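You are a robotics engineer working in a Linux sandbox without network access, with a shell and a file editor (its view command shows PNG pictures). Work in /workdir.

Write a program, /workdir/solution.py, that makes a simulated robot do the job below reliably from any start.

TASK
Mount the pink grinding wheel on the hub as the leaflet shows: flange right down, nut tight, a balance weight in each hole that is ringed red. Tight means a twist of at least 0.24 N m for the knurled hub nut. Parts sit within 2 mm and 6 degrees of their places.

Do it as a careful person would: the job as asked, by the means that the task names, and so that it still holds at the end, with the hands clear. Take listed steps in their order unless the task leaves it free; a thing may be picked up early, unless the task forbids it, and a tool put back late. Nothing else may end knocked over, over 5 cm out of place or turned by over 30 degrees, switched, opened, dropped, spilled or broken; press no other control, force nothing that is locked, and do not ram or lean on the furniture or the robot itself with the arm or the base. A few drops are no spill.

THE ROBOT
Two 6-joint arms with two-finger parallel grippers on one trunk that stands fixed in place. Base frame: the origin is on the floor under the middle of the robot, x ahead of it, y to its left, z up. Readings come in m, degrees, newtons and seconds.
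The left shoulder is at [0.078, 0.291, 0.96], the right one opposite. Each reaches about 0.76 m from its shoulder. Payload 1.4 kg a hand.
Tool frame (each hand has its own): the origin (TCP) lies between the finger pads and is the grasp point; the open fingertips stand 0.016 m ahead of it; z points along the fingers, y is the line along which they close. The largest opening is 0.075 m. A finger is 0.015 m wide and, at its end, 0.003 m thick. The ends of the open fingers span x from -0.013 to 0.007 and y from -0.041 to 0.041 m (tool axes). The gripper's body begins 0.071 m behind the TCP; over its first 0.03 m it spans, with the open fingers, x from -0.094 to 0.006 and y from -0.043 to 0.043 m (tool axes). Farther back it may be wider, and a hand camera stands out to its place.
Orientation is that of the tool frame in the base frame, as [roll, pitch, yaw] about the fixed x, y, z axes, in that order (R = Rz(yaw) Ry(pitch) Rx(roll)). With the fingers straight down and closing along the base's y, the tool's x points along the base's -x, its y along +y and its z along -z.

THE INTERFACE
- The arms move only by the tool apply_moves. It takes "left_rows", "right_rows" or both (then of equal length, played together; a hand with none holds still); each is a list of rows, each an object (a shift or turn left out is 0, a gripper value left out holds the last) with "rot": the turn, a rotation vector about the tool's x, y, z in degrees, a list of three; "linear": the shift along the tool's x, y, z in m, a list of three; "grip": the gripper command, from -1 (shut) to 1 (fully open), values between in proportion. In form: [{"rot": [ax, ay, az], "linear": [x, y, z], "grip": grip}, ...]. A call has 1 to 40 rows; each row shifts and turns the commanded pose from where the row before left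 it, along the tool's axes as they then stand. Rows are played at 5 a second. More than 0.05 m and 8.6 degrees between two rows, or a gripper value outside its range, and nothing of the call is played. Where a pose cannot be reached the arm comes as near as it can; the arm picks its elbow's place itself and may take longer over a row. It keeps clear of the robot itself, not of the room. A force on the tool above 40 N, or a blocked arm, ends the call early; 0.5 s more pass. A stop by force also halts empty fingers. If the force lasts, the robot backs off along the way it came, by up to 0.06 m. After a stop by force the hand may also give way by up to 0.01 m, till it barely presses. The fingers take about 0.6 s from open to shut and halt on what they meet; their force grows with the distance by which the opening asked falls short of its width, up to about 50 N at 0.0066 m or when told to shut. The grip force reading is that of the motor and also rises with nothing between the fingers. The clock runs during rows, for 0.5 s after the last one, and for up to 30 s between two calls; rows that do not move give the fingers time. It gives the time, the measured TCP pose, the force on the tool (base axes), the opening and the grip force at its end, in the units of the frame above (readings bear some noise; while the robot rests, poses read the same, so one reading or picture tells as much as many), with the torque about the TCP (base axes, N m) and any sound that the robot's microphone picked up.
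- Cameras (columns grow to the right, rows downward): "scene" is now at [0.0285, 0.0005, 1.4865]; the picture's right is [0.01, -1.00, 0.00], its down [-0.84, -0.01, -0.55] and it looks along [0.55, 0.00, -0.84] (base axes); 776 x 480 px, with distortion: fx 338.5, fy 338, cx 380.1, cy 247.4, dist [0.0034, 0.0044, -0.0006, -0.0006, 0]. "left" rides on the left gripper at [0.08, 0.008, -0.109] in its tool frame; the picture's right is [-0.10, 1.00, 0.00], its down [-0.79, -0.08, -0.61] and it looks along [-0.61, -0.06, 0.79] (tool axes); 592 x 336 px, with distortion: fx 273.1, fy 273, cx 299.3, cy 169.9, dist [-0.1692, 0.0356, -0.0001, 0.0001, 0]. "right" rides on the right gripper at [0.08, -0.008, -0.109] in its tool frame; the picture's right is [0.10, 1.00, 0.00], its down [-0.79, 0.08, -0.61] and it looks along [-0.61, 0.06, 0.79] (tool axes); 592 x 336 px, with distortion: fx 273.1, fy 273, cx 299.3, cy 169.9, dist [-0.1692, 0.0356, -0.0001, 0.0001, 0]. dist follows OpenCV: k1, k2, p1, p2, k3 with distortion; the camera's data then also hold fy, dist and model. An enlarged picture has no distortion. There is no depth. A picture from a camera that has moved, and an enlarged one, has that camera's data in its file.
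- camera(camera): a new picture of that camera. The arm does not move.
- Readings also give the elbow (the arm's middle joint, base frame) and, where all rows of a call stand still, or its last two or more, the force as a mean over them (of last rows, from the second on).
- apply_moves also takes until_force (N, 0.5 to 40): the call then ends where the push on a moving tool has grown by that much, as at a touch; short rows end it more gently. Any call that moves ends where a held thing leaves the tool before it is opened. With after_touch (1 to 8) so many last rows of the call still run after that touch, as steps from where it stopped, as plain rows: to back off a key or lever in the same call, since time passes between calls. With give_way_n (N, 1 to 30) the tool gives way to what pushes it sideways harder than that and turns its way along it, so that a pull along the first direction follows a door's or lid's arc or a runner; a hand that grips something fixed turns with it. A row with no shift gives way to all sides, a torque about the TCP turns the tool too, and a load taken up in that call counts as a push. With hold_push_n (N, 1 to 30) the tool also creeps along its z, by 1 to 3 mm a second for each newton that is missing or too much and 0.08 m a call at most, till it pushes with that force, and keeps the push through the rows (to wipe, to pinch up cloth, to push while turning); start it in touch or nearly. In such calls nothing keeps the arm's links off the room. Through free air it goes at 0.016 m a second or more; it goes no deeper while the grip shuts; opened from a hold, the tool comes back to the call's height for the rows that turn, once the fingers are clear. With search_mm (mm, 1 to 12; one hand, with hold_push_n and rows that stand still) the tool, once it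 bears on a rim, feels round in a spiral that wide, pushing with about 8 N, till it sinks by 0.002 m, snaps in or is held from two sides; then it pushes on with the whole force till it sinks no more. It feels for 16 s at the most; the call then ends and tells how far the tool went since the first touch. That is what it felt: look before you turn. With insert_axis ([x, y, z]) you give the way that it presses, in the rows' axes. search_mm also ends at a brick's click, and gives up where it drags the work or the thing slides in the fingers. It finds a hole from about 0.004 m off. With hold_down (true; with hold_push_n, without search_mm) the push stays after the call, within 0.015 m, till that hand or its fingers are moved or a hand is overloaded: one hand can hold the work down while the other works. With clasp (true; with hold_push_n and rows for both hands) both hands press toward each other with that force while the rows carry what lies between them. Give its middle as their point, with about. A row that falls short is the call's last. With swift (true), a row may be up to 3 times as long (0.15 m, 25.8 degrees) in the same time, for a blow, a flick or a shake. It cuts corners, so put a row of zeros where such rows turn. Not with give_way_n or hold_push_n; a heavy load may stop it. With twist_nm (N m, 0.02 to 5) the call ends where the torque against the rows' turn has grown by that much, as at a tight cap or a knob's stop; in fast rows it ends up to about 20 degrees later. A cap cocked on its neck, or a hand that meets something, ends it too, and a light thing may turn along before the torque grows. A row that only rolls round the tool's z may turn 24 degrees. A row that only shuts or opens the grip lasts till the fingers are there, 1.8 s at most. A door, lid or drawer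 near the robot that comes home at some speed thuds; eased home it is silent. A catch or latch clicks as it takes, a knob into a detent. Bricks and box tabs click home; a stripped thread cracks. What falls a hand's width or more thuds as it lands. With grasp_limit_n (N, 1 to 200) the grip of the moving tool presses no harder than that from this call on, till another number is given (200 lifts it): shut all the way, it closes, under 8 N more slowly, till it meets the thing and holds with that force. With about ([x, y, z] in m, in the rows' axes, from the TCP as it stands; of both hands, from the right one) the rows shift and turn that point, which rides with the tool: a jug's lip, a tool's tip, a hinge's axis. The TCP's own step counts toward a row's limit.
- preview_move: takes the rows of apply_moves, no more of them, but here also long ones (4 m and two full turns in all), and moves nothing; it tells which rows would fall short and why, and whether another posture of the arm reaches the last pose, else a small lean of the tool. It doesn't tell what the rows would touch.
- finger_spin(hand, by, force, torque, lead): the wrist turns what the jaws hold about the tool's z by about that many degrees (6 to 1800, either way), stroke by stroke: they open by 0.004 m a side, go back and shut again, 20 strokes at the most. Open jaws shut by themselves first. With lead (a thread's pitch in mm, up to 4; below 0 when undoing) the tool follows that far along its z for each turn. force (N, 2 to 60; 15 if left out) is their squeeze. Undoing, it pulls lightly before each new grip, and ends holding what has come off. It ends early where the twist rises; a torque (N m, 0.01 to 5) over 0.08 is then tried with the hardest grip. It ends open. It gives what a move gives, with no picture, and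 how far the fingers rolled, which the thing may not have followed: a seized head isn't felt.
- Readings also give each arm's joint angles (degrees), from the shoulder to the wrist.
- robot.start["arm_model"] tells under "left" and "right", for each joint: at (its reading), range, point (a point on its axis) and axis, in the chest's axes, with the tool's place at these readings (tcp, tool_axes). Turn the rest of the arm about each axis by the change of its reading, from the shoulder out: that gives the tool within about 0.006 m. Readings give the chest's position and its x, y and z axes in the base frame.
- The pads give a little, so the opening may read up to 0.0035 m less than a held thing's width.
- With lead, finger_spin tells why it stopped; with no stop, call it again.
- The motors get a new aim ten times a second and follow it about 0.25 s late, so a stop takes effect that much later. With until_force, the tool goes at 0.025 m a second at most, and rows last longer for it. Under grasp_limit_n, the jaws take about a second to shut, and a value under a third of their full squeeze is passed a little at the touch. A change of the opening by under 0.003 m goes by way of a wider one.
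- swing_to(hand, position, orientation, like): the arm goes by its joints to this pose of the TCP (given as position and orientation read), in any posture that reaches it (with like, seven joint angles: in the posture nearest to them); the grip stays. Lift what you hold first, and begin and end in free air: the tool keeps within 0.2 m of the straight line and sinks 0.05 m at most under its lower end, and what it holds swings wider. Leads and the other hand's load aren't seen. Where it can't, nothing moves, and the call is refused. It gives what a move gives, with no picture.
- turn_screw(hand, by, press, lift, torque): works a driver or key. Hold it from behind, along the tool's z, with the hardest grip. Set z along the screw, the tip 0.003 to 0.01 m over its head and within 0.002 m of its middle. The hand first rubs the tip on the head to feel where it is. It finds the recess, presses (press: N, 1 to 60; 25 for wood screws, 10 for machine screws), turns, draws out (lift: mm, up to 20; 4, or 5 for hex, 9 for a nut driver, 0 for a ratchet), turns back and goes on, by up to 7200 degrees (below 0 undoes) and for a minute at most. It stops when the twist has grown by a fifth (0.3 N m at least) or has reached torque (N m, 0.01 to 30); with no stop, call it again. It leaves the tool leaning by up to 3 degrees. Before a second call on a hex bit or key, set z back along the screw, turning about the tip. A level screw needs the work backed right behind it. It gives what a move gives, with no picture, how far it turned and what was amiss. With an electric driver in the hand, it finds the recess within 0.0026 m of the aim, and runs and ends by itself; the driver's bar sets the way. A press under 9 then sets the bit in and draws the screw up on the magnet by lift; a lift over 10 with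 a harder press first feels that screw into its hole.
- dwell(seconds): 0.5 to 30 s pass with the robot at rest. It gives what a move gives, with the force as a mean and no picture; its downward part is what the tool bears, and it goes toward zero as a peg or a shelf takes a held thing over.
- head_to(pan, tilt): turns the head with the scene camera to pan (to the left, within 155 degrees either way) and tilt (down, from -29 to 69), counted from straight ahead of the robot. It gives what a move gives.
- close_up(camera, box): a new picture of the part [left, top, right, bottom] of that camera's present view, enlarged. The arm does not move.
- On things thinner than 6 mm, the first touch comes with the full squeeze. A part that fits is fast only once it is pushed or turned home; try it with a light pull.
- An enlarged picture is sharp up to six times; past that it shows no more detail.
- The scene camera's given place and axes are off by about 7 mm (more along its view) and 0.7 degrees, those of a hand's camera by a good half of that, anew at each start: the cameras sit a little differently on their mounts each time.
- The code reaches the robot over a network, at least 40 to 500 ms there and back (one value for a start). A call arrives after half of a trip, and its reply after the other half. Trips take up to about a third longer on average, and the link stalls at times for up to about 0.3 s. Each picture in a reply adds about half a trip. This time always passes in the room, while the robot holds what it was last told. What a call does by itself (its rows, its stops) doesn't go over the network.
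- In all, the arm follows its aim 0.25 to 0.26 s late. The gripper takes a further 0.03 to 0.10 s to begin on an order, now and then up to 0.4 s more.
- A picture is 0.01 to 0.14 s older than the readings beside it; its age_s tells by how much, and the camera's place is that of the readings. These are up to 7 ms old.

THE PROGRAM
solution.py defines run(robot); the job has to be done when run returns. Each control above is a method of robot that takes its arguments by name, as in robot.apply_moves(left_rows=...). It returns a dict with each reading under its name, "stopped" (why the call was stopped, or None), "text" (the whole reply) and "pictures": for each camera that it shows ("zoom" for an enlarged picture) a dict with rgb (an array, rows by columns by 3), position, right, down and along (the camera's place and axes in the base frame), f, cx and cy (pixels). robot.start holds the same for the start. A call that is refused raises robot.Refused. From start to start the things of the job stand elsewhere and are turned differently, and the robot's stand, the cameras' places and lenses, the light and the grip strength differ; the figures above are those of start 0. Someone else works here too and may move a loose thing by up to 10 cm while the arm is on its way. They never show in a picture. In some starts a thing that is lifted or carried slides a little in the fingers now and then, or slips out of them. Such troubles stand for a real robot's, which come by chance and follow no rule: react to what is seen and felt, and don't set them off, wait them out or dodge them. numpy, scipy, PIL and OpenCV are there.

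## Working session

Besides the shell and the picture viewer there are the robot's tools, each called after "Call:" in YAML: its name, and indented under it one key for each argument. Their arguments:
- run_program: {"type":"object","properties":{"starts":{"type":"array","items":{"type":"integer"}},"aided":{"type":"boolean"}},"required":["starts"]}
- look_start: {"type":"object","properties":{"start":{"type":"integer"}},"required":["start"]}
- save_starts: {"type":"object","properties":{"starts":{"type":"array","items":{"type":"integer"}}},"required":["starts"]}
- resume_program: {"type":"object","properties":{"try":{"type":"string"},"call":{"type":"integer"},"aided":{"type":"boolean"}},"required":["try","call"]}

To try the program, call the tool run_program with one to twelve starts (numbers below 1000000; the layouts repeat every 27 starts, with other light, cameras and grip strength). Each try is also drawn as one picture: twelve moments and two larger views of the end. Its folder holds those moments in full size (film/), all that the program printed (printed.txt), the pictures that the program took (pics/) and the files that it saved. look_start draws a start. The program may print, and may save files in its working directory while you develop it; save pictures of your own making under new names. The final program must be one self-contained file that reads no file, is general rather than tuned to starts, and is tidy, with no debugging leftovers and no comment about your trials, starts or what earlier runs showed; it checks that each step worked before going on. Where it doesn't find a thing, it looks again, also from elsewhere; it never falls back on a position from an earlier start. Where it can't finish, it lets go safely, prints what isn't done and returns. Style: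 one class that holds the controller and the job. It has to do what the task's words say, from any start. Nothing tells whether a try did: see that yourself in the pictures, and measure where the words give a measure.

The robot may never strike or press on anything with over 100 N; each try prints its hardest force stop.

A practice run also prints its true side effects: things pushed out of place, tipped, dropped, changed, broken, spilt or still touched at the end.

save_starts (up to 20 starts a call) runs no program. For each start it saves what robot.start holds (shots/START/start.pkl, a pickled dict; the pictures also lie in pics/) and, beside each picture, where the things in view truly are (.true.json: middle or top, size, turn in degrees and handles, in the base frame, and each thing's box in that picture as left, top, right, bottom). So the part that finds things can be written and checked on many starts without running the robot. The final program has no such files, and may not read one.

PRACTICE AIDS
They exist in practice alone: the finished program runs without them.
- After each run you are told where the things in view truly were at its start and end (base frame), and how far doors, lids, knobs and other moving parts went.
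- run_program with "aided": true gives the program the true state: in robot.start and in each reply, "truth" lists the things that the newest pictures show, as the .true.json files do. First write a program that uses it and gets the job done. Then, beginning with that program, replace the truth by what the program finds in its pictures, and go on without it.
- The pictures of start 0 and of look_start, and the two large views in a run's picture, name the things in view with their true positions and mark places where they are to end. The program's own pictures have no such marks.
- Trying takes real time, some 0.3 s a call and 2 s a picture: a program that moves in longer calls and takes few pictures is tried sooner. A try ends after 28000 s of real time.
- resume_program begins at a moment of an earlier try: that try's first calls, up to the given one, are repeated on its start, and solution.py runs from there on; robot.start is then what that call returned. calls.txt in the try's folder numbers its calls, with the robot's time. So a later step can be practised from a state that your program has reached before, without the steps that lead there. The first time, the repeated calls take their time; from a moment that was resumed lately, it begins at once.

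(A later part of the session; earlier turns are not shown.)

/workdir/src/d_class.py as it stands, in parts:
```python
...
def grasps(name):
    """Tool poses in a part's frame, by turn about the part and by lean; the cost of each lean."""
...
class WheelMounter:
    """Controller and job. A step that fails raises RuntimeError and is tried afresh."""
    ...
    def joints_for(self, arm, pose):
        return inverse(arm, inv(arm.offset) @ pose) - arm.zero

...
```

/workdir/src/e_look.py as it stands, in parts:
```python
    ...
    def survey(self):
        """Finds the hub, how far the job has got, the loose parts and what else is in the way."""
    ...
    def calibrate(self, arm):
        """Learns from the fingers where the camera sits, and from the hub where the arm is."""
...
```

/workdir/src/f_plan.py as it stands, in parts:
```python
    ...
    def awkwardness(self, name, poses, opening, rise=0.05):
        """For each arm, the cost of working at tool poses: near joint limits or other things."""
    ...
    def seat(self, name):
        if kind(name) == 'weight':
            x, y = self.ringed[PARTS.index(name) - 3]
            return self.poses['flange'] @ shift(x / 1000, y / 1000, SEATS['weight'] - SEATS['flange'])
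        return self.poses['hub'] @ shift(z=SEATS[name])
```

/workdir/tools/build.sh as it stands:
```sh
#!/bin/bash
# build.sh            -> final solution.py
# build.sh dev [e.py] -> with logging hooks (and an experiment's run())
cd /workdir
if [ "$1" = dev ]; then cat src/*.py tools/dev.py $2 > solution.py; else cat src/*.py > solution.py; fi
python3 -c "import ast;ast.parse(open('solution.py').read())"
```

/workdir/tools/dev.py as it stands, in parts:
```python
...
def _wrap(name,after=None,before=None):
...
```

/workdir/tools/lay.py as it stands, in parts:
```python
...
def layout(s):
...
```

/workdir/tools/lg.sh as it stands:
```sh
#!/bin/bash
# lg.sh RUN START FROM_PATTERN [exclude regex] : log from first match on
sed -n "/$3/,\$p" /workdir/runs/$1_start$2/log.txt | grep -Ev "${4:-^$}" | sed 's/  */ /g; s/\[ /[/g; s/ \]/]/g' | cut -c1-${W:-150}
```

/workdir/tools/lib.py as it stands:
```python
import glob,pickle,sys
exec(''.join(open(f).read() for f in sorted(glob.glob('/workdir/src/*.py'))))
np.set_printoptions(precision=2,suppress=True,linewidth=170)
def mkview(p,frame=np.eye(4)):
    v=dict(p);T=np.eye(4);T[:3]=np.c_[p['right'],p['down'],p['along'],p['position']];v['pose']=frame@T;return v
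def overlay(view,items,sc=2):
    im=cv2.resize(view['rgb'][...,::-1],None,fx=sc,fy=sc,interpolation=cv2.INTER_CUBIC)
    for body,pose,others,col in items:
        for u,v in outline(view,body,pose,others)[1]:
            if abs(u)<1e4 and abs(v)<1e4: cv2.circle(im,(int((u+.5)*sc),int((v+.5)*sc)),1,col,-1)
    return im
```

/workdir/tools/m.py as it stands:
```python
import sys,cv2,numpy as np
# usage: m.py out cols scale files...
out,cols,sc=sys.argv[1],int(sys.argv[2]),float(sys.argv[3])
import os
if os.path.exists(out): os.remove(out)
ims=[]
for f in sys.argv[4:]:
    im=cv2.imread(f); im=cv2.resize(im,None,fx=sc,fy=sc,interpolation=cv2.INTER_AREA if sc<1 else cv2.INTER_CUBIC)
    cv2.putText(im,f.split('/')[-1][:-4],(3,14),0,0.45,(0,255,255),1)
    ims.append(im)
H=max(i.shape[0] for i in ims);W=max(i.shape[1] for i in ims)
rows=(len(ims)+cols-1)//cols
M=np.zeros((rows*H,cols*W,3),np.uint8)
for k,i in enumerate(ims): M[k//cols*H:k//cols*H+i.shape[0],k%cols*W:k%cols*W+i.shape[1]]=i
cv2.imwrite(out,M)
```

```bash
cd /workdir; python3 tools/sm.py 038
```

```text
== 038_start2 <wh .14 -4.5 -16.5> 
  #31 wh l90 c3.2: s1 | s8 d s8 d W R <wh .86 0.1 0.0> 
  #83 fl l45 c4621.7: s9 s40 
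  #139 !! the fingers missed the flange <fl .24 0.4 -7.6> 
  #151 fl l50 c2537.2: s11 s40 (#210 'stopped in row 1 (left hand): the force on the tool passed its limit at) 
  #210 !! the fingers missed the flange <fl .21 0.5 -7.7> 
  #223 fl l50 c2361.8: (#225 'left hand out of reach, approached as far as the arm can: row 33 (row 3) 
  #227 !! row 25 steps farther than a row can; nothing moved <fl .22 0.3 -7.7> 
  #236 fl l50 c2717.3: s29 s40 
  #313 !! the fingers missed the flange <fl .24 0.4 -7.7> 
  #325 fl l50 c2332.1: s3 s40 (#376 'stopped in row 1 (left hand): the force on the tool passed its limit at) 
  #376 !! the fingers missed the flange <fl .23 0.4 -7.7> 
  #388 fl r55 c2574.6: s3 
  #400 !! the flange is not where it was <fl .23 0.2 -7.7> 
  #413 fl r55 c2255.8: s3 
  #425 !! the flange is not where it was <fl .24 0.3 -7.7> 
  #437 fl l55 c2182.8: s29 
  #480 !! the flange is not where it was <fl .23 0.1 -7.6> 
  #492 fl r55 c2343.8: s1 
  #502 !! the flange is not where it was <fl .22 0.1 -7.7>
== 038_start4 <wh .17 -4.1 -20.6> 
  #31 wh l90 c2.7: s1 | s5 d s26 d W 
  #84 !! the left camera does not find the hub (#86 'stopped in row 8 (left hand): the arm was blocked; the commanded pose i) (#88 'stopped in row 15 (left hand): the arm was blocked; the commanded pose ) 
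  #89 !! the left arm was stopped in row 15 (left hand): the arm was blocked; the commanded pose is now the measured one (#90 'stopped in row 8 (left hand): the arm was blocked; the commanded pose i) (#92 'stopped in row 16 (left hand): the arm was blocked; the commanded pose ) 
  #93 !! the left arm was stopped in row 16 (left hand): the arm was blocked; the commanded pose is now the measured one (#94 'stopped in row 9 (left hand): the arm was blocked; the commanded pose i) (#96 'stopped in row 16 (left hand): the arm was blocked; the commanded pose ) 
  #97 !! the left arm was stopped in row 16 (left hand): the arm was blocked; the commanded pose is now the measured one (#98 'stopped in row 9 (left hand): the arm was blocked; the commanded pose i) 
  #99 !! the wheel slipped out of the fingers <wh .76 0.2 0.8> 
  #111 fl r30 c2.2: s5 s11 | s60 d s60 d W R <fl .68 -0.3 0.4> 
  #281 nu l20 c2.4: s3 s5 | s14 d W R <fl .61 -0.3 0.5> <nu .77 0.1 10.1> 
  #333 screw: s8 43x ..0.29 0.39 0.41 0.47 0.61 <fl .64 0.2 0.5> <nu .78 0.0 0.7> 
  #503 fi r45 c8.3: s3 s7 | s59 d W R <fl .69 0.2 0.5> <fi .28 3.2 -2.9> 
  #602 fi r80 c29.2: s3 s40 | s60 d (#722 'stopped in row 16 (right hand): the force on the tool passed its limit ) W (#727 'stopped in row 7 (right hand): the force on the tool passed its limit a) (#729 'stopped in row 12 (right hand): the force on the tool passed its limit ) 
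  #730 !! the right arm was stopped in row 12 (right hand): the force on the tool passed its limit at 40 N (the readings are from after the stop); the commanded pose is now the measured one |DOWN W W R <fl .69 0.2 0.5> <fi .36 4.3 -5.0> 
  #748 fi r80 c60.8: s3 s40 | s60 d (#868 'stopped in row 14 (right hand): the force on the tool passed its limit ) W 
  #871 !! the right camera does not find the hub |DOWN W W R <fl .69 0.2 0.4> <fi .26 4.0 -2.4> 
  #888 fi r80 c35.2: s3 s35 | s60 d (#1003 'stopped in row 17 (right hand): the force on the tool passed its limit ) W 
  #1006 !! the right camera does not find the hub |DOWN W W R <fl .68 0.2 0.4> <fi .24 3.3 -2.3> 
  #1023 fi r80 c26.8: s7 s35 | s60 d (#1142 'stopped in row 15 (right hand): the force on the tool passed its limit ) W 
  #1145 !! the right camera does not find the hub |DOWN W W R <fl .68 0.2 0.4> <fi .28 3.3 -2.2> 
  #1162 fi r80 c35.0: s5 s39 | s60 d (#1283 'stopped in row 29 (right hand): the force on the tool passed its limit ) W 
  #1286 !! the right camera does not find the hub |DOWN W W R <fl .68 0.1 0.3> <fi .31 4.2 -2.8> 
  #1305 fi l25 c2.1: s3 s5 | s20 d R <fl .66 0.2 0.3> <fi .69 0.3 0.2> 
  #1360 se r80 c30.5: 
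  #1363 !! the second weight is not where it was <fl .69 0.2 0.3> <se .28 4.2 -6.0> 
  #1370 se r80 c32.7: s3 s40 | s60 d (#1490 'stopped in row 15 (right hand): the force on the tool passed its limit ) W 
  #1493 !! the right camera does not find the hub |DOWN W W R <fl .68 0.2 0.3> <se .36 4.2 -3.0> 
  #1509 se r80 c30.1: s9 s39 | s60 d (#1634 'stopped in row 25 (right hand): the force on the tool passed its limit ) W (#1639 'stopped in row 7 (right hand): the force on the tool passed its limit a) (#1641 'stopped in row 6 (right hand): the force on the tool passed its limit a) 
  #1642 !! the right arm was stopped in row 6 (right hand): the force on the tool passed its limit at 40 N (the readings are from after the stop); the commanded pose is now the measured one |DOWN W W R <fl .69 0.2 0.4> <se .26 4.0 -2.8> 
  #1658 se r80 c35.5: s3 s40 | s60 d (#1778 'stopped in row 30 (right hand): the force on the tool passed its limit ) W 
  #1781 !! the right camera does not find the hub |DOWN W W R <fl .69 0.2 0.3> <se .27 3.9 -3.0> 
  #1798 se r80 c45.7: s3 s40 | s60 d (#1918 'stopped in row 15 (right hand): the force on the tool passed its limit ) W 
  #1921 !! the right camera does not find the hub |DOWN W W R <fl .69 0.2 0.4> <se .31 4.3 -5.4> 
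  #1939 se r80 c31.7: s3 s40 | s60 d W R (#2066 'stopped in row 12 (right hand): the force on the tool passed its limit ) (#2068 'stopped in row 15 (right hand): the force on the tool passed its limit ) 
  #2069 !! the right arm was stopped in row 15 (right hand): the force on the tool passed its limit at 40 N (the readings are from after the stop); the commanded pose is now the measured one (#2071 'stopped in row 7 (right hand): the force on the tool passed its limit a) (#2073 'stopped in row 15 (right hand): the force on the tool passed its limit ) 
  #2074 !! the right arm was stopped in row 15 (right hand): the force on the tool passed its limit at 40 N (the readings are from after the stop); the commanded pose is now the measured one (#2076 'stopped in row 8 (right hand): the force on the tool passed its limit a) (#2078 'stopped in row 11 (right hand): the force on the tool passed its limit ) 
  #2079 !! the right arm was stopped in row 11 (right hand): the force on the tool passed its limit at 40 N (the readings are from after the stop); the commanded pose is now the measured one <fl .65 0.2 0.3> <se .80 0.1 -0.4>
== 038_start6 <wh .21 -0.4 -23.6> 
  #31 wh l90 c4.0: s1 s1 | s11 d s20 d W R <wh .81 -0.1 0.5> 
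  #100 fl r40 c2.9: s3 s3 | s14 d s8 d W R <fl .74 -0.1 0.7> 
  #163 nu l20 c5.0: s1 s5 | s26 d R <fl .71 -0.1 0.8> <nu .81 -0.1 9.8> 
  #222 screw: s8 (#272 'stopped in row 3 (left hand): the force on the tool passed its limit at) 22x ..0.18 0.22 0.29 0.42 0.49 <fl .73 0.1 0.5> <nu .79 -0.1 0.8> 
  #382 fi l25 c2.2: s3 s5 | s35 d W R <fl .73 0.1 0.5> <fi .72 0.1 0.9> 
  #454 se r40 c8.8: s3 s7 | s41 d W s23 d W R <fl .72 0.1 0.5> <se .73 0.2 0.7>
== 038_start7 <wh .18 -3.1 -21.6> 
  #31 wh l90 c2.2: s2 | s8 d s23 d W R <wh .81 0.1 0.2> 
  #98 fl r25 c12.0: s5 s7 |DOWN W W R <fl .24 -0.2 -8.0> 
  #135 fl l35 c1.7: s1 s7 | s35 d s50 d W R <fl .73 -0.1 0.8> 
  #262 nu l20 c3.3: s1 s5 | s11 d R <fl .68 -0.3 0.7> <nu .79 0.1 9.9> 
  #306 screw: s29 84x ..0.11 0.2 0.25 0.41 0.51 <fl .72 0.1 0.6> <nu .81 -0.0 0.8> 
  #573 fi l25 c2.4: s3 s7 | s20 d W R <fl .74 0.1 0.6> <fi .76 0.1 0.9> 
  #633 se r45 c9.9: s1 s5 | s14 d W R <fl .72 0.1 0.7> <se .84 0.0 0.9>
== 038_start8 <wh .14 -4.1 -19.7> 
  #31 wh l90 c2.8: s1 | s8 d s5 d W R <wh .84 0.1 0.2> 
  #79 fl r40 c785.2: 
  #86 !! row 10 steps farther than a row can; nothing moved <fl .25 0.9 -7.7> 
  #95 fl r40 c788.5: 
  #101 !! the flange is not where it was <fl .24 0.5 -7.3> 
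  #110 fl r40 c800.0: 
  #117 !! row 10 steps farther than a row can; nothing moved <fl .26 0.7 -7.8> 
  #126 fl r40 c795.4: (#131 'stopped in row 13 (right hand): the arm was blocked (hand on something ) (#133 'stopped in row 30 (right hand): the arm was blocked (hand on something ) 
  #134 !! the right arm was stopped in row 30 (right hand): the arm was blocked (hand on something outside); the commanded pose is now the measured one <fl .26 0.8 -7.9> 
  #143 fl r40 c795.4: (#150 'stopped in row 9 (right hand): the arm was blocked (hand on something o) 
  #152 !! row 28 steps farther than a row can; nothing moved <fl .24 0.4 -7.3> 
  #161 fl r40 c800.9: (#163 'stopped in row 32 (right hand): the force on the tool passed its limit ) (#165 'stopped in row 10 (right hand): the force on the tool passed its limit ) 
  #166 !! the right arm was stopped in row 10 (right hand): the force on the tool passed its limit at 40 N (the readings are from after the stop); the commanded pose is now the measured one <fl .25 0.4 -7.7> 
  #175 fl r40 c792.4: (#180 'stopped in row 7 (right hand): the force on the tool passed its limit a) (#182 'stopped in row 23 (right hand): the force on the tool passed its limit ) 
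  #183 !! the right arm was stopped in row 23 (right hand): the force on the tool passed its limit at 43 N (the readings are from after the stop); the commanded pose is now the measured one <fl .23 0.6 -7.3> 
  #192 fl r40 c794.6: (#197 'stopped in row 8 (right hand): the force on the tool passed its limit a) (#199 'stopped in row 20 (right hand): the force on the tool passed its limit ) 
  #200 !! the right arm was stopped in row 20 (right hand): the force on the tool passed its limit at 40 N (the readings are from after the stop); the commanded pose is now the measured one <fl .25 0.4 -7.4> 
  #209 fl r40 c792.4: (#214 'stopped in row 10 (right hand): the force on the tool passed its limit ) 
  #218 !! row 10 steps farther than a row can; nothing moved <fl .26 0.7 -7.5>
== 038_start9 <wh .20 0.0 -25.1> 
  #30 wh l90 c3.1: s1 s1 | s8 d s14 d W R <wh .78 -0.0 0.1> 
  #89 fl r25 c11.7: 
  #95 !! the flange is not where it was <fl .27 -0.1 -8.2> 
  #104 fl r20 c11.4: s3 s7 |DOWN W W R <fl .26 -0.1 -8.1> 
  #140 fl l20 c1.0: s1 s3 | s8 d s59 d W R <fl .73 -0.0 0.6> 
  #245 nu l20 c1.0: s9 s15 | s14 d R <fl .67 -0.0 0.6> <nu .79 0.2 9.5> 
  #311 screw: s8 20x ..0.43 0.21 0.29 0.36 0.58 <fl .69 0.3 0.5> <nu .81 -0.0 0.7> 
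  #478 fi l25 c2.1: s9 s5 | s29 d W R <fl .72 0.3 0.5> <fi .65 0.3 0.7> 
  #550 se r45 c8.6: s5 s3 | s47 d W R <fl .71 0.3 0.6> <se .77 0.2 0.6>
== 038_start12 <wh .18 7.0 -13.2> 
  #30 wh l90 c19.4: s2 | s8 d s20 d W W R <wh .81 0.1 0.3> 
  #97 fl r45 c7.4: s1 s7 | s8 d s8 d W R <fl .70 0.2 0.7> 
  #157 nu l20 c1.9: s1 s13 | s17 d W R <fl .65 0.2 0.7> <nu .81 -0.1 9.8> 
  #218 screw: s5 57x ..None 0.21 0.4 0.47 0.57 <fl .70 0.3 0.6> <nu .83 0.0 0.7> 
  #445 fi l25 c1.9: s1 s15 | s29 d R <fl .72 0.4 0.5> <fi .75 0.5 0.7> 
  #516 se r45 c10.1: s1 s7 | s8 d W s8 d W R <fl .73 0.4 0.6> <se .82 0.2 0.9>
== 038_start15 <wh .26 0.7 -23.2> 
  #31 wh l90 c5.9: s1 | s8 d s11 d W R <wh .87 0.0 0.6> 
  #85 fl l20 c2.8: s3 s7 | s5 d s8 d W R <fl .72 -0.3 0.9> 
  #142 nu l25 c1.0: s1 s27 | s38 d W R <fl .68 -0.3 1.3> <nu .77 -0.0 10.3> 
  #238 screw: s8 44x ..0.08 None 0.38 0.47 0.6 <fl .74 0.0 1.4> <nu .72 -0.0 1.0> 
  #409 fi l0 c3.0: s3 s3 | s20 d W R <fl .75 0.0 1.4> <fi .74 0.2 1.3> 
  #464 se l25 c2.0: s1 s5 | s20 d R <fl .75 0.1 1.4> <se .70 0.0 0.8>
== 038_start17 <wh .27 1.0 -26.1> 
  #31 wh l90 c9.1: s2 | s8 d s5 d W R <wh .82 0.1 0.5> 
  #83 fl r50 c33.8: s3 
  #95 !! the flange is not where it was <fl .25 0.2 -8.2> 
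  #106 fl r50 c32.8: s3 
  #118 !! the flange is not where it was <fl .25 0.1 -8.1> 
  #129 fl r50 c31.0: s1 
  #139 !! the flange is not where it was <fl .27 0.0 -8.2> 
  #150 fl r50 c30.0: s9 s9 |DOWN W W R <fl .26 0.2 -8.1> 
  #193 fl l35 c3.4: s1 s3 | s20 d s60 d W R <fl .72 0.0 0.9> 
  #311 nu l20 c1.3: s1 s7 | s38 d W R <fl .71 0.1 1.0> <nu .74 0.0 10.5> 
  #388 screw: s8 15x ..0.44 0.2 0.26 0.41 0.52 <fl .72 0.3 1.0> <nu .75 0.0 1.0> 
  #511 fi l10 c5.1: s1 s5 | s41 d W R <fl .74 0.3 1.0> <fi .78 0.4 0.9> 
  #587 se l25 c2.6: s7 s11 | s17 d R <fl .74 0.3 1.0> <se .63 0.5 -0.1>
== 038_start19 <wh .23 -0.1 -23.7> 
  #31 wh l90 c6.9: s1 | s8 d s17 d W R <wh .84 0.3 0.7> 
  #92 fl l25 c1.5: s3 s9 | s26 d s60 d W R <fl .69 0.3 0.7> 
  #224 nu l20 c2.2: s1 (#235 "left hand out of reach, approached as far as the arm can: row 2 (row 2:) s6 | s32 d W R <fl .66 0.3 0.6> <nu .73 0.1 10.0> 
  #293 screw: s8 43x ..0.13 None 0.36 0.49 0.55 <fl .74 0.4 0.7> <nu .71 -0.0 0.9> 
  #433 fi l5 c3.1: s3 s3 | s20 d W R <fl .77 0.4 0.7> <fi .71 0.2 0.6> 
  #488 se l25 c2.4: s1 s3 | s32 d W R <fl .79 0.4 0.7> <se .68 0.3 1.1>
== 038_start21 <wh .20 -2.5 -17.8> 
  #31 wh l90 c3.8: s2 | s8 d s11 d W R <wh .86 0.0 0.2> 
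  #88 fl r45 c22.8: s5 s7 |DOWN W W R <fl .25 -0.6 -7.7> 
  #127 fl l30 c1.3: s5 s23 | s59 d s60 d W R <fl .81 0.0 0.7> 
  #309 nu l15 c6.3: s1 s7 | s5 d W R <fl .72 0.0 0.7> <nu .81 0.0 9.6> 
  #352 screw: s17 70x ..0.43 0.2 0.31 0.42 0.54 <fl .75 0.2 0.6> <nu .81 0.1 0.7> 
  #562 fi r40 c9.4: s1 s5 | s35 d W R <fl .77 0.2 0.6> <fi .81 0.2 1.0> 
  #632 se l25 c3.1: s1 s7 | s17 d W R <fl .77 0.2 0.6> <se .77 0.3 0.7>
== 038_start23 <wh .19 0.2 -25.8> 
  #31 wh l90 c6.3: s1 s3 | s5 d s8 d W R <wh .87 0.1 0.5> 
  #82 fl l30 c2.3: s5 s11 | s14 d s5 d W R <fl .77 -0.2 0.8> 
  #152 nu l20 c1.4: s3 s3 | s44 d R <fl .69 -0.2 0.8> <nu .78 -0.0 10.3> 
  #229 screw: s5 42x ..0.1 0.14 None 0.38 0.56 <fl .75 0.1 0.9> <nu .75 -0.1 1.1> 
  #389 fi l5 c3.1: s5 s3 | s29 d W R <fl .77 0.1 0.9> <fi .75 -0.2 1.0> 
  #456 se l25 c2.2: s1 s25 | s44 d W R <fl .79 0.1 0.9> <se .67 0.1 0.5>
```

```bash
cd /workdir; ls runs/038_start2/film runs/038_start2/pics | head -30; ls runs/038_start8/*.jpg | sed 's/.*fit//' | tr '\n' ' '; W=200 tools/lg.sh 038 8 "PLAN flange" | head -24
```

```text
runs/038_start2/film:
00_0s.png
01_32s.png
02_69s.png
03_132s.png
04_186s.png
05_251s.png
06_342s.png
07_457s.png
08_575s.png
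09_665s.png
10_740s.png
11_793s.png

runs/038_start2/pics:
000_left.json
000_left.png
000_right.json
000_right.png
000_scene.json
000_scene.png
005_scene.json
005_scene.png
006_zoom.json
006_zoom.png
007_zoom.json
007_zoom.png
008_zoom.json
008_zoom.png
009_zoom.json
0006_hub.jpg 0007_hub.jpg 0008_wheel.jpg 0009_wheel.jpg 0010_flange.jpg 0011_nut.jpg 0012_weight.jpg 0013_weight.jpg 0016_x.jpg 0017_hub.jpg 0018_hub.jpg 0020_hub.jpg 0021_hub.jpg 0025_x.jpg 0026_hub.jpg 0027_hub.jpg 0029_hub.jpg 0030_hub.jpg 0034_wheel.jpg 0043_hub.jpg 0044_wheel.jpg 0045_hub.jpg 0046_wheel.jpg 0048_hub.jpg 0049_wheel.jpg 0051_hub.jpg 0052_wheel.jpg 0054_hub.jpg 0055_wheel.jpg 0056_hub.jpg 0057_wheel.jpg 0059_hub.jpg 0060_wheel.jpg 0062_hub.jpg 0063_wheel.jpg 0065_hub.jpg 0066_wheel.jpg 0075_wheel.jpg 0076_flange.jpg 0077_nut.jpg 0078_weight.jpg 0079_weight.jpg 0082_flange.jpg 0085_flange.jpg 0091_flange.jpg 0092_flange.jpg 0093_nut.jpg 0094_weight.jpg 0095_weight.jpg 0098_flange.jpg 0101_flange.jpg 0106_flange.jpg 0107_flange.jpg 0108_nut.jpg 0109_weight.jpg 0110_weight.jpg 0113_flange.jpg 0116_flange.jpg 0122_flange.jpg 0123_flange.jpg 0124_nut.jpg 0125_weight.jpg 0126_weight.jpg 0129_flange.jpg 0139_flange.jpg 0140_flange.jpg 0141_nut.jpg 0142_weight.jpg 0143_weight.jpg 0146_flange.jpg 0149_flange.jpg 0157_flange.jpg 0158_flange.jpg 0159_nut.jpg 0160_weight.jpg 0161_weight.jpg 0171_flange.jpg 0172_flange.jpg 0173_nut.jpg 0174_weight.jpg 0175_weight.jpg 0178_flange.jpg 0188_flange.jpg 0189_flange.jpg 0190_nut.jpg 0191_weight.jpg 0192_weight.jpg 0195_flange.jpg 0205_flange.jpg 0206_flange.jpg 0207_nut.jpg 0208_weight.jpg 0209_weight.jpg 0212_flange.jpg 0217_flange.jpg 0223_flange.jpg 0224_flange.jpg 0225_nut.jpg 0226_weight.jpg 0227_weight.jpg [79 t107.5] PLAN flange 785.2 right lean 40 [33.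 68. 65. 21. 31. -133.] [-0. 72. 55. 50. -40. 104.] [594.91 -161.91 741.41]
[79 t107.5] PICK ['right', 'flange', 0.015]
[80 t110.7] grip (0.075,) 0.075 0.0
[81 t117.6] follow r 1 [34. 67. 49. 46. 40. -117.] err [-2.58 -2.19 -1.34 1.02 3.27 -0.87] bias [0.9 1.2 0.1 -0.6 -1.1 0.3] lag [1.9 2.1 0.2 2. 0.2 0.9]
[82 t117.6] fit flange q 0.77 d [-8.2 6.4 -0.5 1.4 -1.1 0.5] at [628.3 -58. 742.1] tilt 2.8
[83 t119.2] grip (0.052,) 0.052 0.0
[84 t121.8] follow r 2 [35. 67. 50. 43. 42. -116.] err [-3.05 -3.86 -2.04 0.71 4.82 -1.87] bias [1.7 2.2 0.9 -0.8 -2.9 1.] lag [3. 3. 1.2 2.3 2.3 1.7]
[85 t121.8] fit flange q 0.74 d [-2. 1.7 -1. 1.4 -1.1 0.8] at [634.6 -62.8 741.6] tilt 2.7
[86 t121.8] PROBLEM row 10 steps farther than a row can; nothing moved
[86 t121.8] SURVEY []
[87 t129.8] follow r 2 [-49. -3. 86. 80. -4. 1.] err [1.47 1.69 1.02 0.3 -3.8 1.4] bias [1.2 1.5 0.6 -0.9 -1.8 0.5] lag [3. 3. 0.6 2.2 0.3 0.9]
[91 t130.9] fit flange q 0.47 d [-24.3 0.6 5. -0.1 -0. 1.4] at [495.9 -6.7 844.] tilt 1.2
[91 t130.9] INSPECT flange q 0.25 aside 0.9 height -7.7 tilt 5.9 yaw 3.4
[92 t130.9] fit flange q 0.63 d [-14.5 26.6 1.1 -0.4 -1.2 27.6] at [636.6 -64.4 742.5] tilt 1.3
[93 t130.9] fit nut q 0.69 d [-2. 0.6 2.1 -0.1 -0.8 0.3] at [493.6 -129.8 743.6] tilt 0.8
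[94 t130.9] fit weight q 0.69 d [1.5 -0.5 -1.3 -0. -1.2 -0.] at [435.3 -144.2 740.1] tilt 1.2
[94 t130.9] fit weight q 0.32 d [4.1 3.5 -0.2 0.1 0.2 -19.8] at [423.9 -140.2 747.3] tilt 90.2
[95 t130.9] fit weight q 0.71 d [2.3 -0.7 -1.7 0.2 -1.2 -0.1] at [540.7 -243.1 739.7] tilt 1.2
[95 t130.9] fit weight q 0.47 d [7. 3.8 -0.1 -0. -0.1 -26.2] at [531.4 -238.6 747.3] tilt 89.9
[95 t130.9] PLAN flange 788.5 right lean 40 [33. 68. 65. 21. 31. -133.] [-0. 72. 55. 50. -40. 104.] [594.96 -161.92 741.41]
[95 t130.9] PICK ['right', 'flange', 0.02]
[96 t134.2] grip (0.075,) 0.0749 0.1
[97 t141.3] follow r 1 [34. 66. 51. 48. 41. -117.] err [-2.74 -2.26 -1.01 4.56 4.85 -0.21] bias [2.2 2.3 1. -2.6 -3.6 0.6] lag [3. 3. 0.2 3. 0.2 0.8]
[98 t141.3] fit flange q 0.68 d [-9.4 8.8 -1.7 1.6 -1.3 2.4] at [627.2 -55.6 740.9] tilt 3.0
```

View /workdir/runs/038_start8/film.png

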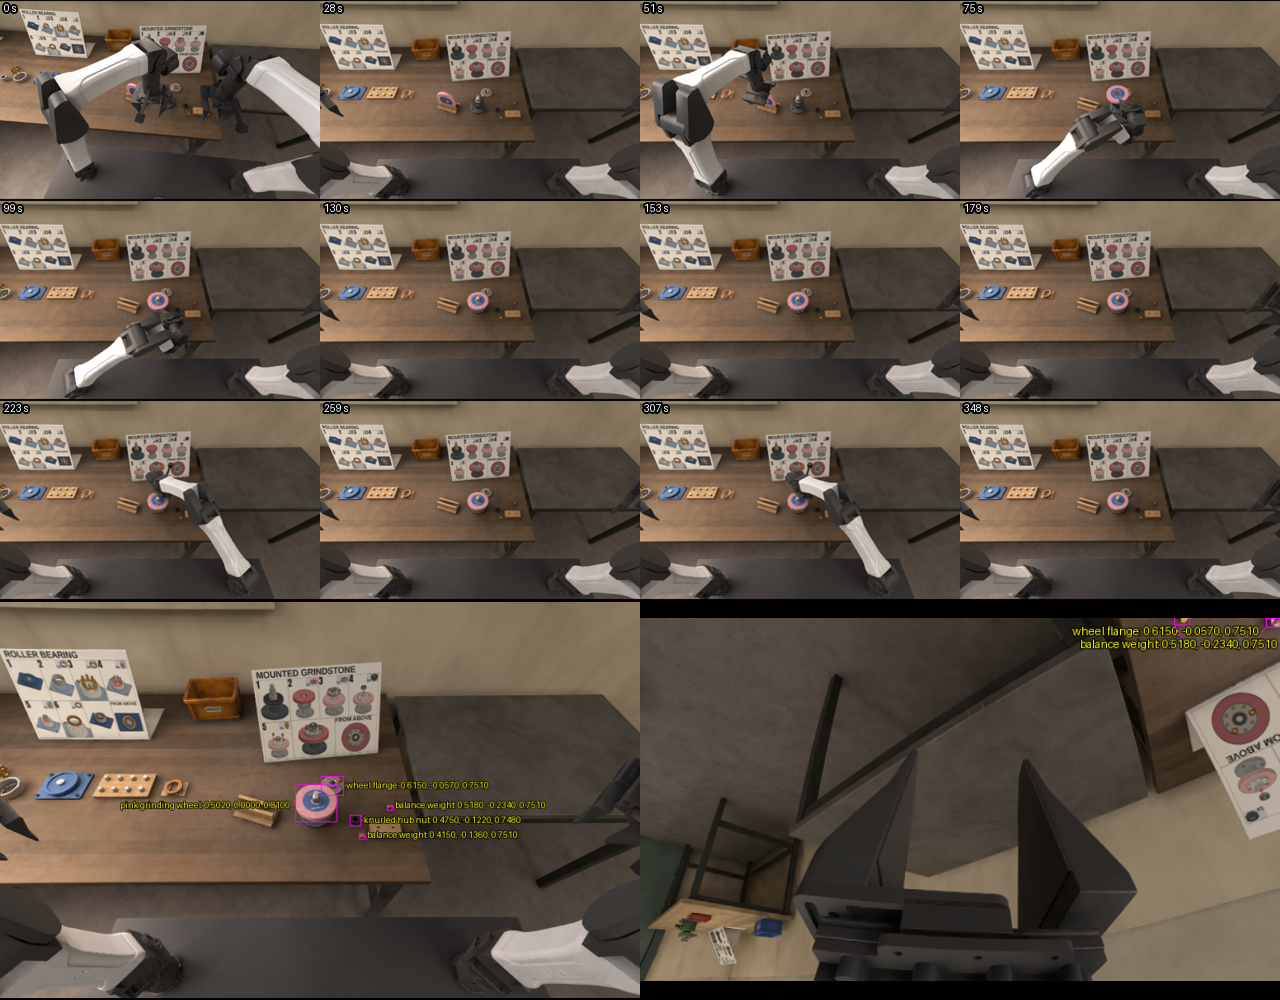

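View /workdir/runs/038_start2/film.png

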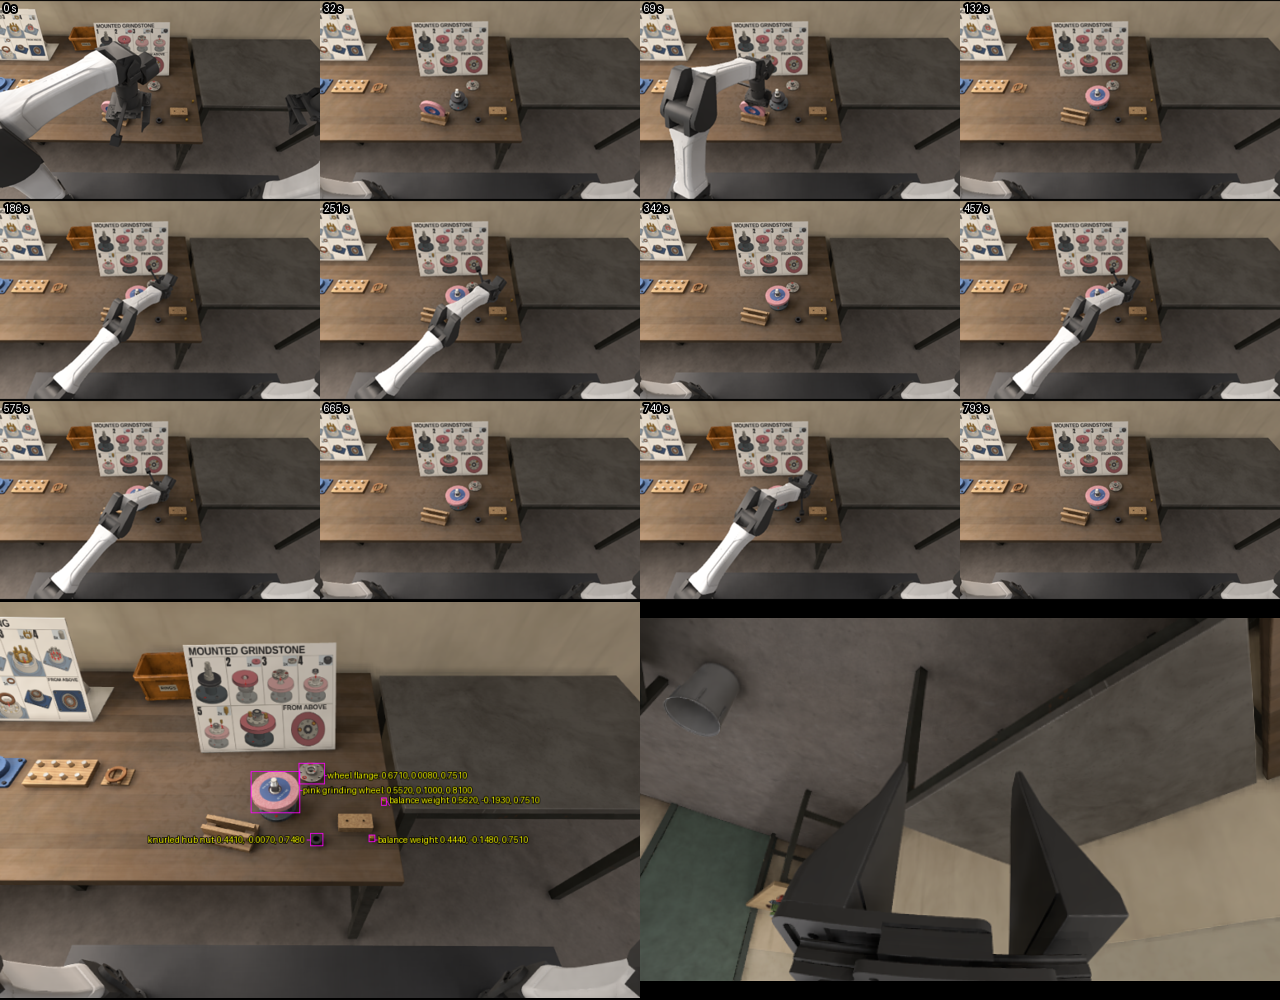

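```bash
cd /workdir; cat >> tools/dev.py <<'E'
def _cp(m,tag):
    d={k:v for k,v in m.__dict__.items() if k not in('robot','state')};d['state']={k:v for k,v in m.state.items() if k!='pictures'}
    pickle.dump(d,open(f'cp{_N[0]:04d}_{tag}.pkl','wb'))
_wrap('advance',None,lambda s,name,*a:_cp(s,name.split()[0]))
E
cat >> tools/lib.py <<'E'
def load(path):
    m=WheelMounter.__new__(WheelMounter);m.__dict__=pickle.load(open(path,'rb'));return m
E
cat > /tmp/e.py <<'E'
def run(robot):
    m=WheelMounter(robot);m.survey()
    for a in m.arms: m.calibrate(a)
    _cp(m,'start')
E
tools/build.sh dev /tmp/e.py
```

```text
(no output)
```

Call:
run_program:
  starts: [1,2,8,17,20,21,24,26]
  aided: true

```text
start 1: the program ran to its end; ended at 46 s after 30 calls; force stops 0; side effects: none; picture: runs/039_start1/film.png
truly, at the start (base frame, m): pink grinding wheel middle [0.529, 0.329, 0.814], turned -122.0 degrees; wheel flange middle [0.65, -0.071, 0.751], turned 147.0 degrees; balance weight middle [0.439, -0.05, 0.751], turned -106.0 degrees; balance weight middle [0.398, -0.09, 0.751], turned -165.0 degrees; knurled hub nut middle [0.415, 0.093, 0.748], turned -73.0 degrees; wheel cradle middle [0.529, 0.329, 0.762], turned -122.0 degrees; small beech block middle [0.492, -0.06, 0.751], turned -90.0 degrees
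truly, at the end (base frame, m): pink grinding wheel middle [0.529, 0.329, 0.814], turned -122.0 degrees; wheel flange middle [0.65, -0.071, 0.751], turned 147.0 degrees; balance weight middle [0.439, -0.05, 0.751], turned -106.0 degrees; balance weight middle [0.398, -0.09, 0.751], turned -165.0 degrees; knurled hub nut middle [0.415, 0.093, 0.748], turned -73.0 degrees

start 2: the program ran to its end; ended at 50 s after 31 calls; force stops 0; side effects: none; picture: runs/039_start2/film.png
truly, at the start (base frame, m): pink grinding wheel middle [0.46, 0.215, 0.814], turned -103.0 degrees; wheel flange middle [0.678, 0.025, 0.751], turned -43.0 degrees; balance weight middle [0.444, -0.148, 0.751], turned 89.0 degrees; balance weight middle [0.562, -0.193, 0.751], turned 48.0 degrees; knurled hub nut middle [0.441, -0.007, 0.748], turned 57.0 degrees; wheel cradle middle [0.46, 0.215, 0.762], turned -103.0 degrees; small beech block middle [0.492, -0.11, 0.751], turned -90.0 degrees
truly, at the end (base frame, m): pink grinding wheel middle [0.46, 0.215, 0.814], turned -103.0 degrees; wheel flange middle [0.678, 0.025, 0.751], turned -43.0 degrees; balance weight middle [0.444, -0.148, 0.751], turned 89.0 degrees; balance weight middle [0.562, -0.193, 0.751], turned 48.0 degrees; knurled hub nut middle [0.441, -0.007, 0.748], turned 57.0 degrees

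start 8: the program ran to its end; ended at 44 s after 31 calls; force stops 0; side effects: none; picture: runs/039_start8/film.png
truly, at the start (base frame, m): pink grinding wheel middle [0.508, 0.186, 0.814], turned -109.0 degrees; wheel flange middle [0.615, -0.057, 0.751], turned 117.0 degrees; balance weight middle [0.415, -0.136, 0.751], turned -158.0 degrees; balance weight middle [0.518, -0.234, 0.751], turned 179.0 degrees; knurled hub nut middle [0.475, -0.122, 0.748], turned 109.0 degrees; small beech block middle [0.442, -0.21, 0.751], turned -90.0 degrees; wheel cradle middle [0.508, 0.186, 0.762], turned -109.0 degrees
truly, at the end (base frame, m): pink grinding wheel middle [0.508, 0.186, 0.814], turned -109.0 degrees; wheel flange middle [0.615, -0.057, 0.751], turned 117.0 degrees; balance weight middle [0.415, -0.136, 0.751], turned -158.0 degrees; balance weight middle [0.518, -0.234, 0.751], turned 179.0 degrees; knurled hub nut middle [0.475, -0.122, 0.748], turned 109.0 degrees

start 17: the program ran to its end; ended at 51 s after 31 calls; force stops 0; side effects: none; picture: runs/039_start17/film.png
truly, at the start (base frame, m): pink grinding wheel middle [0.568, 0.292, 0.814], turned -99.0 degrees; wheel flange middle [0.611, 0.071, 0.751], turned 52.0 degrees; balance weight middle [0.36, -0.04, 0.751], turned 88.0 degrees; balance weight middle [0.392, -0.061, 0.751], turned -75.0 degrees; knurled hub nut middle [0.501, -0.038, 0.748], turned -153.0 degrees; small beech block middle [0.442, -0.06, 0.751], turned -90.0 degrees; wheel cradle middle [0.568, 0.292, 0.762], turned -99.0 degrees
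truly, at the end (base frame, m): pink grinding wheel middle [0.568, 0.292, 0.814], turned -99.0 degrees; wheel flange middle [0.611, 0.071, 0.751], turned 52.0 degrees; balance weight middle [0.36, -0.04, 0.751], turned 88.0 degrees; balance weight middle [0.392, -0.061, 0.751], turned -75.0 degrees; knurled hub nut middle [0.501, -0.038, 0.748], turned -153.0 degrees

start 20: the program ran to its end; ended at 47 s after 30 calls; force stops 0; side effects: none; picture: runs/039_start20/film.png
truly, at the start (base frame, m): pink grinding wheel middle [0.405, 0.193, 0.814], turned -98.0 degrees; wheel flange middle [0.537, -0.095, 0.751], turned 130.0 degrees; balance weight middle [0.442, -0.084, 0.751], turned 130.0 degrees; balance weight middle [0.343, -0.153, 0.751], turned 61.0 degrees; knurled hub nut middle [0.37, 0.028, 0.748], turned 177.0 degrees; wheel cradle middle [0.405, 0.193, 0.762], turned -98.0 degrees; small beech block middle [0.442, -0.16, 0.751], turned -90.0 degrees
truly, at the end (base frame, m): pink grinding wheel middle [0.405, 0.193, 0.814], turned -98.0 degrees; wheel flange middle [0.537, -0.095, 0.751], turned 130.0 degrees; balance weight middle [0.442, -0.084, 0.751], turned 130.0 degrees; balance weight middle [0.343, -0.153, 0.751], turned 61.0 degrees; knurled hub nut middle [0.37, 0.028, 0.748], turned 177.0 degrees

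start 21: the program ran to its end; ended at 49 s after 31 calls; force stops 0; side effects: none; picture: runs/039_start21/film.png
truly, at the start (base frame, m): pink grinding wheel middle [0.461, 0.319, 0.814], turned -98.0 degrees; wheel flange middle [0.63, 0.003, 0.751], turned 175.0 degrees; balance weight middle [0.471, -0.022, 0.766], turned -85.0 degrees; balance weight middle [0.533, -0.187, 0.751], turned -96.0 degrees; knurled hub nut middle [0.407, -0.018, 0.748], turned -31.0 degrees; small beech block middle [0.473, -0.044, 0.751], turned -85.0 degrees; wheel cradle middle [0.461, 0.319, 0.762], turned -98.0 degrees
truly, at the end (base frame, m): pink grinding wheel middle [0.461, 0.319, 0.814], turned -98.0 degrees; wheel flange middle [0.63, 0.003, 0.751], turned 175.0 degrees; balance weight middle [0.471, -0.022, 0.766], turned -85.0 degrees; balance weight middle [0.533, -0.187, 0.751], turned -96.0 degrees; knurled hub nut middle [0.407, -0.018, 0.748], turned -31.0 degrees; wheel cradle middle [0.461, 0.319, 0.762], turned -98.0 degrees

start 24: the program ran to its end; ended at 53 s after 30 calls; force stops 0; side effects: none; picture: runs/039_start24/film.png
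truly, at the start (base frame, m): pink grinding wheel middle [0.482, 0.25, 0.814], turned -128.0 degrees; wheel flange middle [0.61, -0.052, 0.751], turned 64.0 degrees; balance weight middle [0.394, -0.102, 0.751], turned -173.0 degrees; balance weight middle [0.431, -0.206, 0.751], turned 54.0 degrees; knurled hub nut middle [0.437, -0.024, 0.748], turned -134.0 degrees; wheel cradle middle [0.482, 0.25, 0.762], turned -128.0 degrees; small beech block middle [0.492, -0.11, 0.751], turned -90.0 degrees
truly, at the end (base frame, m): pink grinding wheel middle [0.482, 0.25, 0.814], turned -128.0 degrees; wheel flange middle [0.61, -0.052, 0.751], turned 64.0 degrees; balance weight middle [0.394, -0.102, 0.751], turned -173.0 degrees; balance weight middle [0.431, -0.206, 0.751], turned 54.0 degrees; knurled hub nut middle [0.437, -0.024, 0.748], turned -134.0 degrees

start 26: the program ran to its end; ended at 49 s after 30 calls; force stops 0; side effects: none; picture: runs/039_start26/film.png
truly, at the start (base frame, m): pink grinding wheel middle [0.412, 0.234, 0.814], turned -100.0 degrees; wheel flange middle [0.606, -0.024, 0.751], turned -9.0 degrees; balance weight middle [0.456, -0.044, 0.751], turned 53.0 degrees; balance weight middle [0.404, -0.109, 0.751], turned -25.0 degrees; knurled hub nut middle [0.421, 0.035, 0.748], turned 109.0 degrees; wheel cradle middle [0.412, 0.234, 0.762], turned -100.0 degrees; small beech block middle [0.492, -0.11, 0.751], turned -90.0 degrees
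truly, at the end (base frame, m): pink grinding wheel middle [0.412, 0.234, 0.814], turned -100.0 degrees; wheel flange middle [0.606, -0.024, 0.751], turned -9.0 degrees; balance weight middle [0.456, -0.044, 0.751], turned 53.0 degrees; balance weight middle [0.404, -0.109, 0.751], turned -25.0 degrees; knurled hub nut middle [0.421, 0.035, 0.748], turned 109.0 degrees
```

```bash
cd /workdir; mkdir -p data/plan; for s in 1 2 8 17 20 21 24 26; do cp runs/039_start$s/cp*_start.pkl data/plan/s$s.pkl; done; cat > /tmp/p.py <<'E'
exec(open('/workdir/tools/lib.py').read())
import json
sys.path.insert(0,'/workdir/tools');from lay import layout
ims=[]
for s in (1,2,8,17,20,21,24,26):
    m=load(f'/workdir/data/plan/s{s}.pkl');m.poses['wheel']=m.seat('wheel');m.mounted=['wheel']
    f=m.poses['flange'][:3,3];foot=np.array([c for c in m.clutter if c[2]==.03][::4])
    T=json.load(open(glob.glob(f'/workdir/shots/{s}/pics/*scene*.true.json')[0]));T=T['things'] if isinstance(T,dict) else T
    lf=[t for t in T if 'leaflet' in t['name']]
    d=f-layout(s)['flange']
    print(s,'flange',f.round(3),'frame err',(d[:2]*1000).round(),'foot-frameerr',(foot[[0,len(foot)//2,-1],:2]-(.025,0)-d[:2]).round(3).tolist(),[(t['centre'],t['size'],t['yaw']) for t in lf])
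    o,lc=grasps('flange');full=m.clutter
    for nm,cl in(('all',full),('noleaf',[c for c in full if c[2]!=.03])):
        m.clutter=cl;tk=m.awkwardness('flange',m.poses['flange']@o,.052)+lc
        a,i,j=np.unravel_index(tk.argmin(),tk.shape);print('   ',nm,'%.1f'%tk.min(),a,'lean',-50+5*j,m.joints_for(m.arms[a],m.poses['flange']@o[i,j]).round())
E
python3 /tmp/p.py; grep -l leaflet shots/*/pics/*true.json | head -3; python3 - <<'E'
import json,glob
for f in sorted(glob.glob('/workdir/shots/*/pics/*true.json')):
    T=json.load(open(f));T=T['things'] if isinstance(T,dict) else T
    for t in T:
        if 'leaflet' in t['name']: print(f.split('/')[3],f.split('/')[-1],t)
E
```

```text
1 flange [ 0.66 -0.07  0.74] frame err [6. 6.] foot-frameerr [[0.95, 0.576], [0.707, 0.275], [0.73, 0.046]] []
    all 1.6 1 lean 40 [ 19.  70.  48.  22. -11. -14.]
    noleaf 1.6 1 lean 40 [ 19.  70.  48.  22. -11. -14.]
2 flange [0.68 0.03 0.74] frame err [1. 0.] foot-frameerr [[0.942, 0.42], [0.763, 0.146], [0.772, -0.061]] []
    all 2573.7 0 lean -45 [-34.  88.  27.  32. -32. 137.]
    noleaf 2573.7 0 lean -45 [-34.  88.  27.  32. -32. 137.]
8 flange [ 0.64 -0.06  0.74] frame err [20. -7.] foot-frameerr [[0.923, 0.232], [0.745, 0.035], [0.768, -0.144]] []
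    all 1.8 1 lean 40 [ 18.  70.  47.  31. -24. -28.]
    noleaf 1.8 1 lean 40 [ 18.  70.  47.  31. -24. -28.]
17 flange [0.6  0.07 0.73] frame err [-7.  2.] foot-frameerr [[0.908, 0.331], [0.734, 0.068], [0.829, -0.143]] []
    all 5.4 0 lean 40 [-29.  74.  39.  42. -32. -51.]
    noleaf 5.4 0 lean 40 [-29.  74.  39.  42. -32. -51.]
20 flange [ 0.55 -0.09  0.73] frame err [11.  1.] foot-frameerr [[0.787, 0.324], [0.698, 0.077], [0.874, -0.138]] []
    all 0.0 1 lean 15 [23. 64. 55. 46. -3. -1.]
    noleaf 0.0 1 lean 15 [23. 64. 55. 46. -3. -1.]
21 flange [0.63 0.01 0.76] frame err [ 3. 11.] foot-frameerr [[0.928, 0.384], [0.745, 0.116], [0.746, -0.086]] []
    all 2.0 1 lean 40 [ 26.  73.  42.  24. -14. -17.]
    noleaf 2.0 1 lean 40 [ 26.  73.  42.  24. -14. -17.]
24 flange [ 0.6  -0.05  0.73] frame err [-6.  4.] foot-frameerr [[0.982, 0.323], [0.538, 0.095], [0.83, -0.052]] []
    all 0.7 1 lean 30 [24. 71. 42. 36. -1. -2.]
    noleaf 0.7 1 lean 30 [24. 71. 42. 36. -1. -2.]
26 flange [ 0.61 -0.04  0.74] frame err [  1. -18.] foot-frameerr [[0.93, 0.419], [0.794, 0.211], [0.79, 0.061]] []
    all 1.0 1 lean 35 [27. 69. 48. 28.  1. -4.]
    noleaf 1.0 1 lean 35 [27. 69. 48. 28.  1. -4.]
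shots/3/pics/000_left.true.json
shots/3/pics/000_right.true.json
shots/3/pics/000_scene.true.json
3 000_left.true.json {'name': 'leaflet', 'centre': [0.669, 0.239, 0.873], 'size': [0.42, 0.193, 0.265], 'yaw': -91.0, 'tilt': 0, 'foot_top_z': [0.74, 1.005], 'box': [235, 198, 485, 362]}
3 000_right.true.json {'name': 'leaflet', 'centre': [0.669, 0.239, 0.873], 'size': [0.42, 0.193, 0.265], 'yaw': -91.0, 'tilt': 0, 'foot_top_z': [0.74, 1.005], 'box': [447, 204, 603, 354]}
3 000_scene.true.json {'name': 'leaflet', 'centre': [0.669, 0.239, 0.873], 'size': [0.42, 0.193, 0.265], 'yaw': -91.0, 'tilt': 0, 'foot_top_z': [0.74, 1.005], 'box': [378, 88, 569, 228]}
```

```bash
cd /workdir; for x in "036_start14 flange" "038_start9 flange" "036_start3 nut" "036_start10 nut"; do set -- $x; echo $1; grep -m1 "fit hub q 0.[6-9]" runs/$1/log.txt | sed 's/.*at//'; grep -E "fit $2|PROBLEM" runs/$1/log.txt | grep -B2 -A2 "not where" | sed 's/  */ /g' | cut -c1-140; done; python3 tools/m.py /tmp/o.png 3 0.55 runs/039_start{24,20,1,2,8,17}/pics/005_zoom.png 2>&1 | tail -1; ls runs/039_start24/pics | head -12 | tr '\n' ' '
```

```text
036_start14
 [488.7  17.7 755.8] tilt 0.1
[87 t113.4] fit flange q 0.83 d [ 2.7 30.3 -0.5 0. 0.1 -0.8] at [615.3 -63.8 755.2] tilt 0.1
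[93 t122.3] fit flange q 0.06 d [ -5.9 -15.2 -4.7 0.4 0.7 0.4] at [609.4 -79. 750.6] tilt 0.9
[93 t122.3] PROBLEM the flange is not where it was
[98 t129.2] fit flange q 0.48 d [-21.7 -0.6 2.6 -0. 0.1 -1.6] at [467.2 16.9 856. ] tilt 0.2
[99 t129.2] fit flange q 0.82 d [-10.9 -31.2 0.7 0.1 0.1 24.7] at [ 583.1 -128.2 756.5] tilt 0.1
038_start9
 [501.4  33.9 743.4] tilt 0.5
[92 t154.6] fit flange q 0.82 d [ 1.9 -0.7 -1.1 -0.1 0.1 -0. ] at [ 591.3 -166.3 744.7] tilt 0.6
[95 t159.2] fit flange q 0.08 d [-1.8 4.4 -9.7 -1.6 0.2 -0.7] at [ 587.6 -161.2 736.2] tilt 2.0
[95 t159.2] PROBLEM the flange is not where it was
[100 t166.9] fit flange q 0.46 d [-23.7 -1.9 4.7 -0. 0.1 3.9] at [477.7 32.6 845.7] tilt 0.5
[101 t166.9] fit flange q 0.81 d [10.5 29.7 1.5 -0.4 0.2 26.8] at [ 546.4 -116.8 744.8] tilt 0.5
036_start3
 [451.1 156.3 723.9] tilt 0.4
[221 t237.8] fit nut q 0.75 d [-8.4 3.2 3.2 -0.2 0.3 -0. ] at [265.1 156.6 726.9] tilt 0.4
[226 t245.3] fit nut q 0.04 d [-13. -2.9 19.9 -0.3 0.2 0. ] at [252.1 153.7 746.8] tilt 0.7
[226 t245.3] PROBLEM the nut is not where it was
[232 t251.2] fit nut q 0.43 d [ -1.3 -0.8 -12.9 0. 0. -0. ] at [450.5 155.7 819.5] tilt 0.4
[233 t251.2] fit nut q 0.71 d [-1.8 4.9 3.1 -0.3 0.8 -0.1] at [261.3 95.3 726.9] tilt 0.8
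036_start10
 [499.5 -54.7 733.3] tilt 0.1
[264 t373.1] fit nut q 0.68 d [-3.1 0.5 4.4 0. 0.4 0. ] at [348. -54.7 737.7] tilt 0.4
[269 t383.9] fit nut q 0.00 d [0. 0. 0. 0. 0. 0.] at [348. -54.7 737.7] tilt 0.4
[269 t383.9] PROBLEM the nut is not where it was
[275 t391.2] fit nut q 0.39 d [-6.2 0.7 -6.2 -0. 0. 0. ] at [493.5 -54. 835.8] tilt 0.1
[276 t391.2] fit nut q 0.66 d [-0.9 2.1 3.2 -0.1 0.2 0.1] at [ 358.8 -143.2 736.5] tilt 0.2

000_left.json 000_left.png 000_right.json 000_right.png 000_scene.json 000_scene.png 005_scene.json 005_scene.png 006_zoom.json 006_zoom.png 007_zoom.json 007_zoom.png 
```

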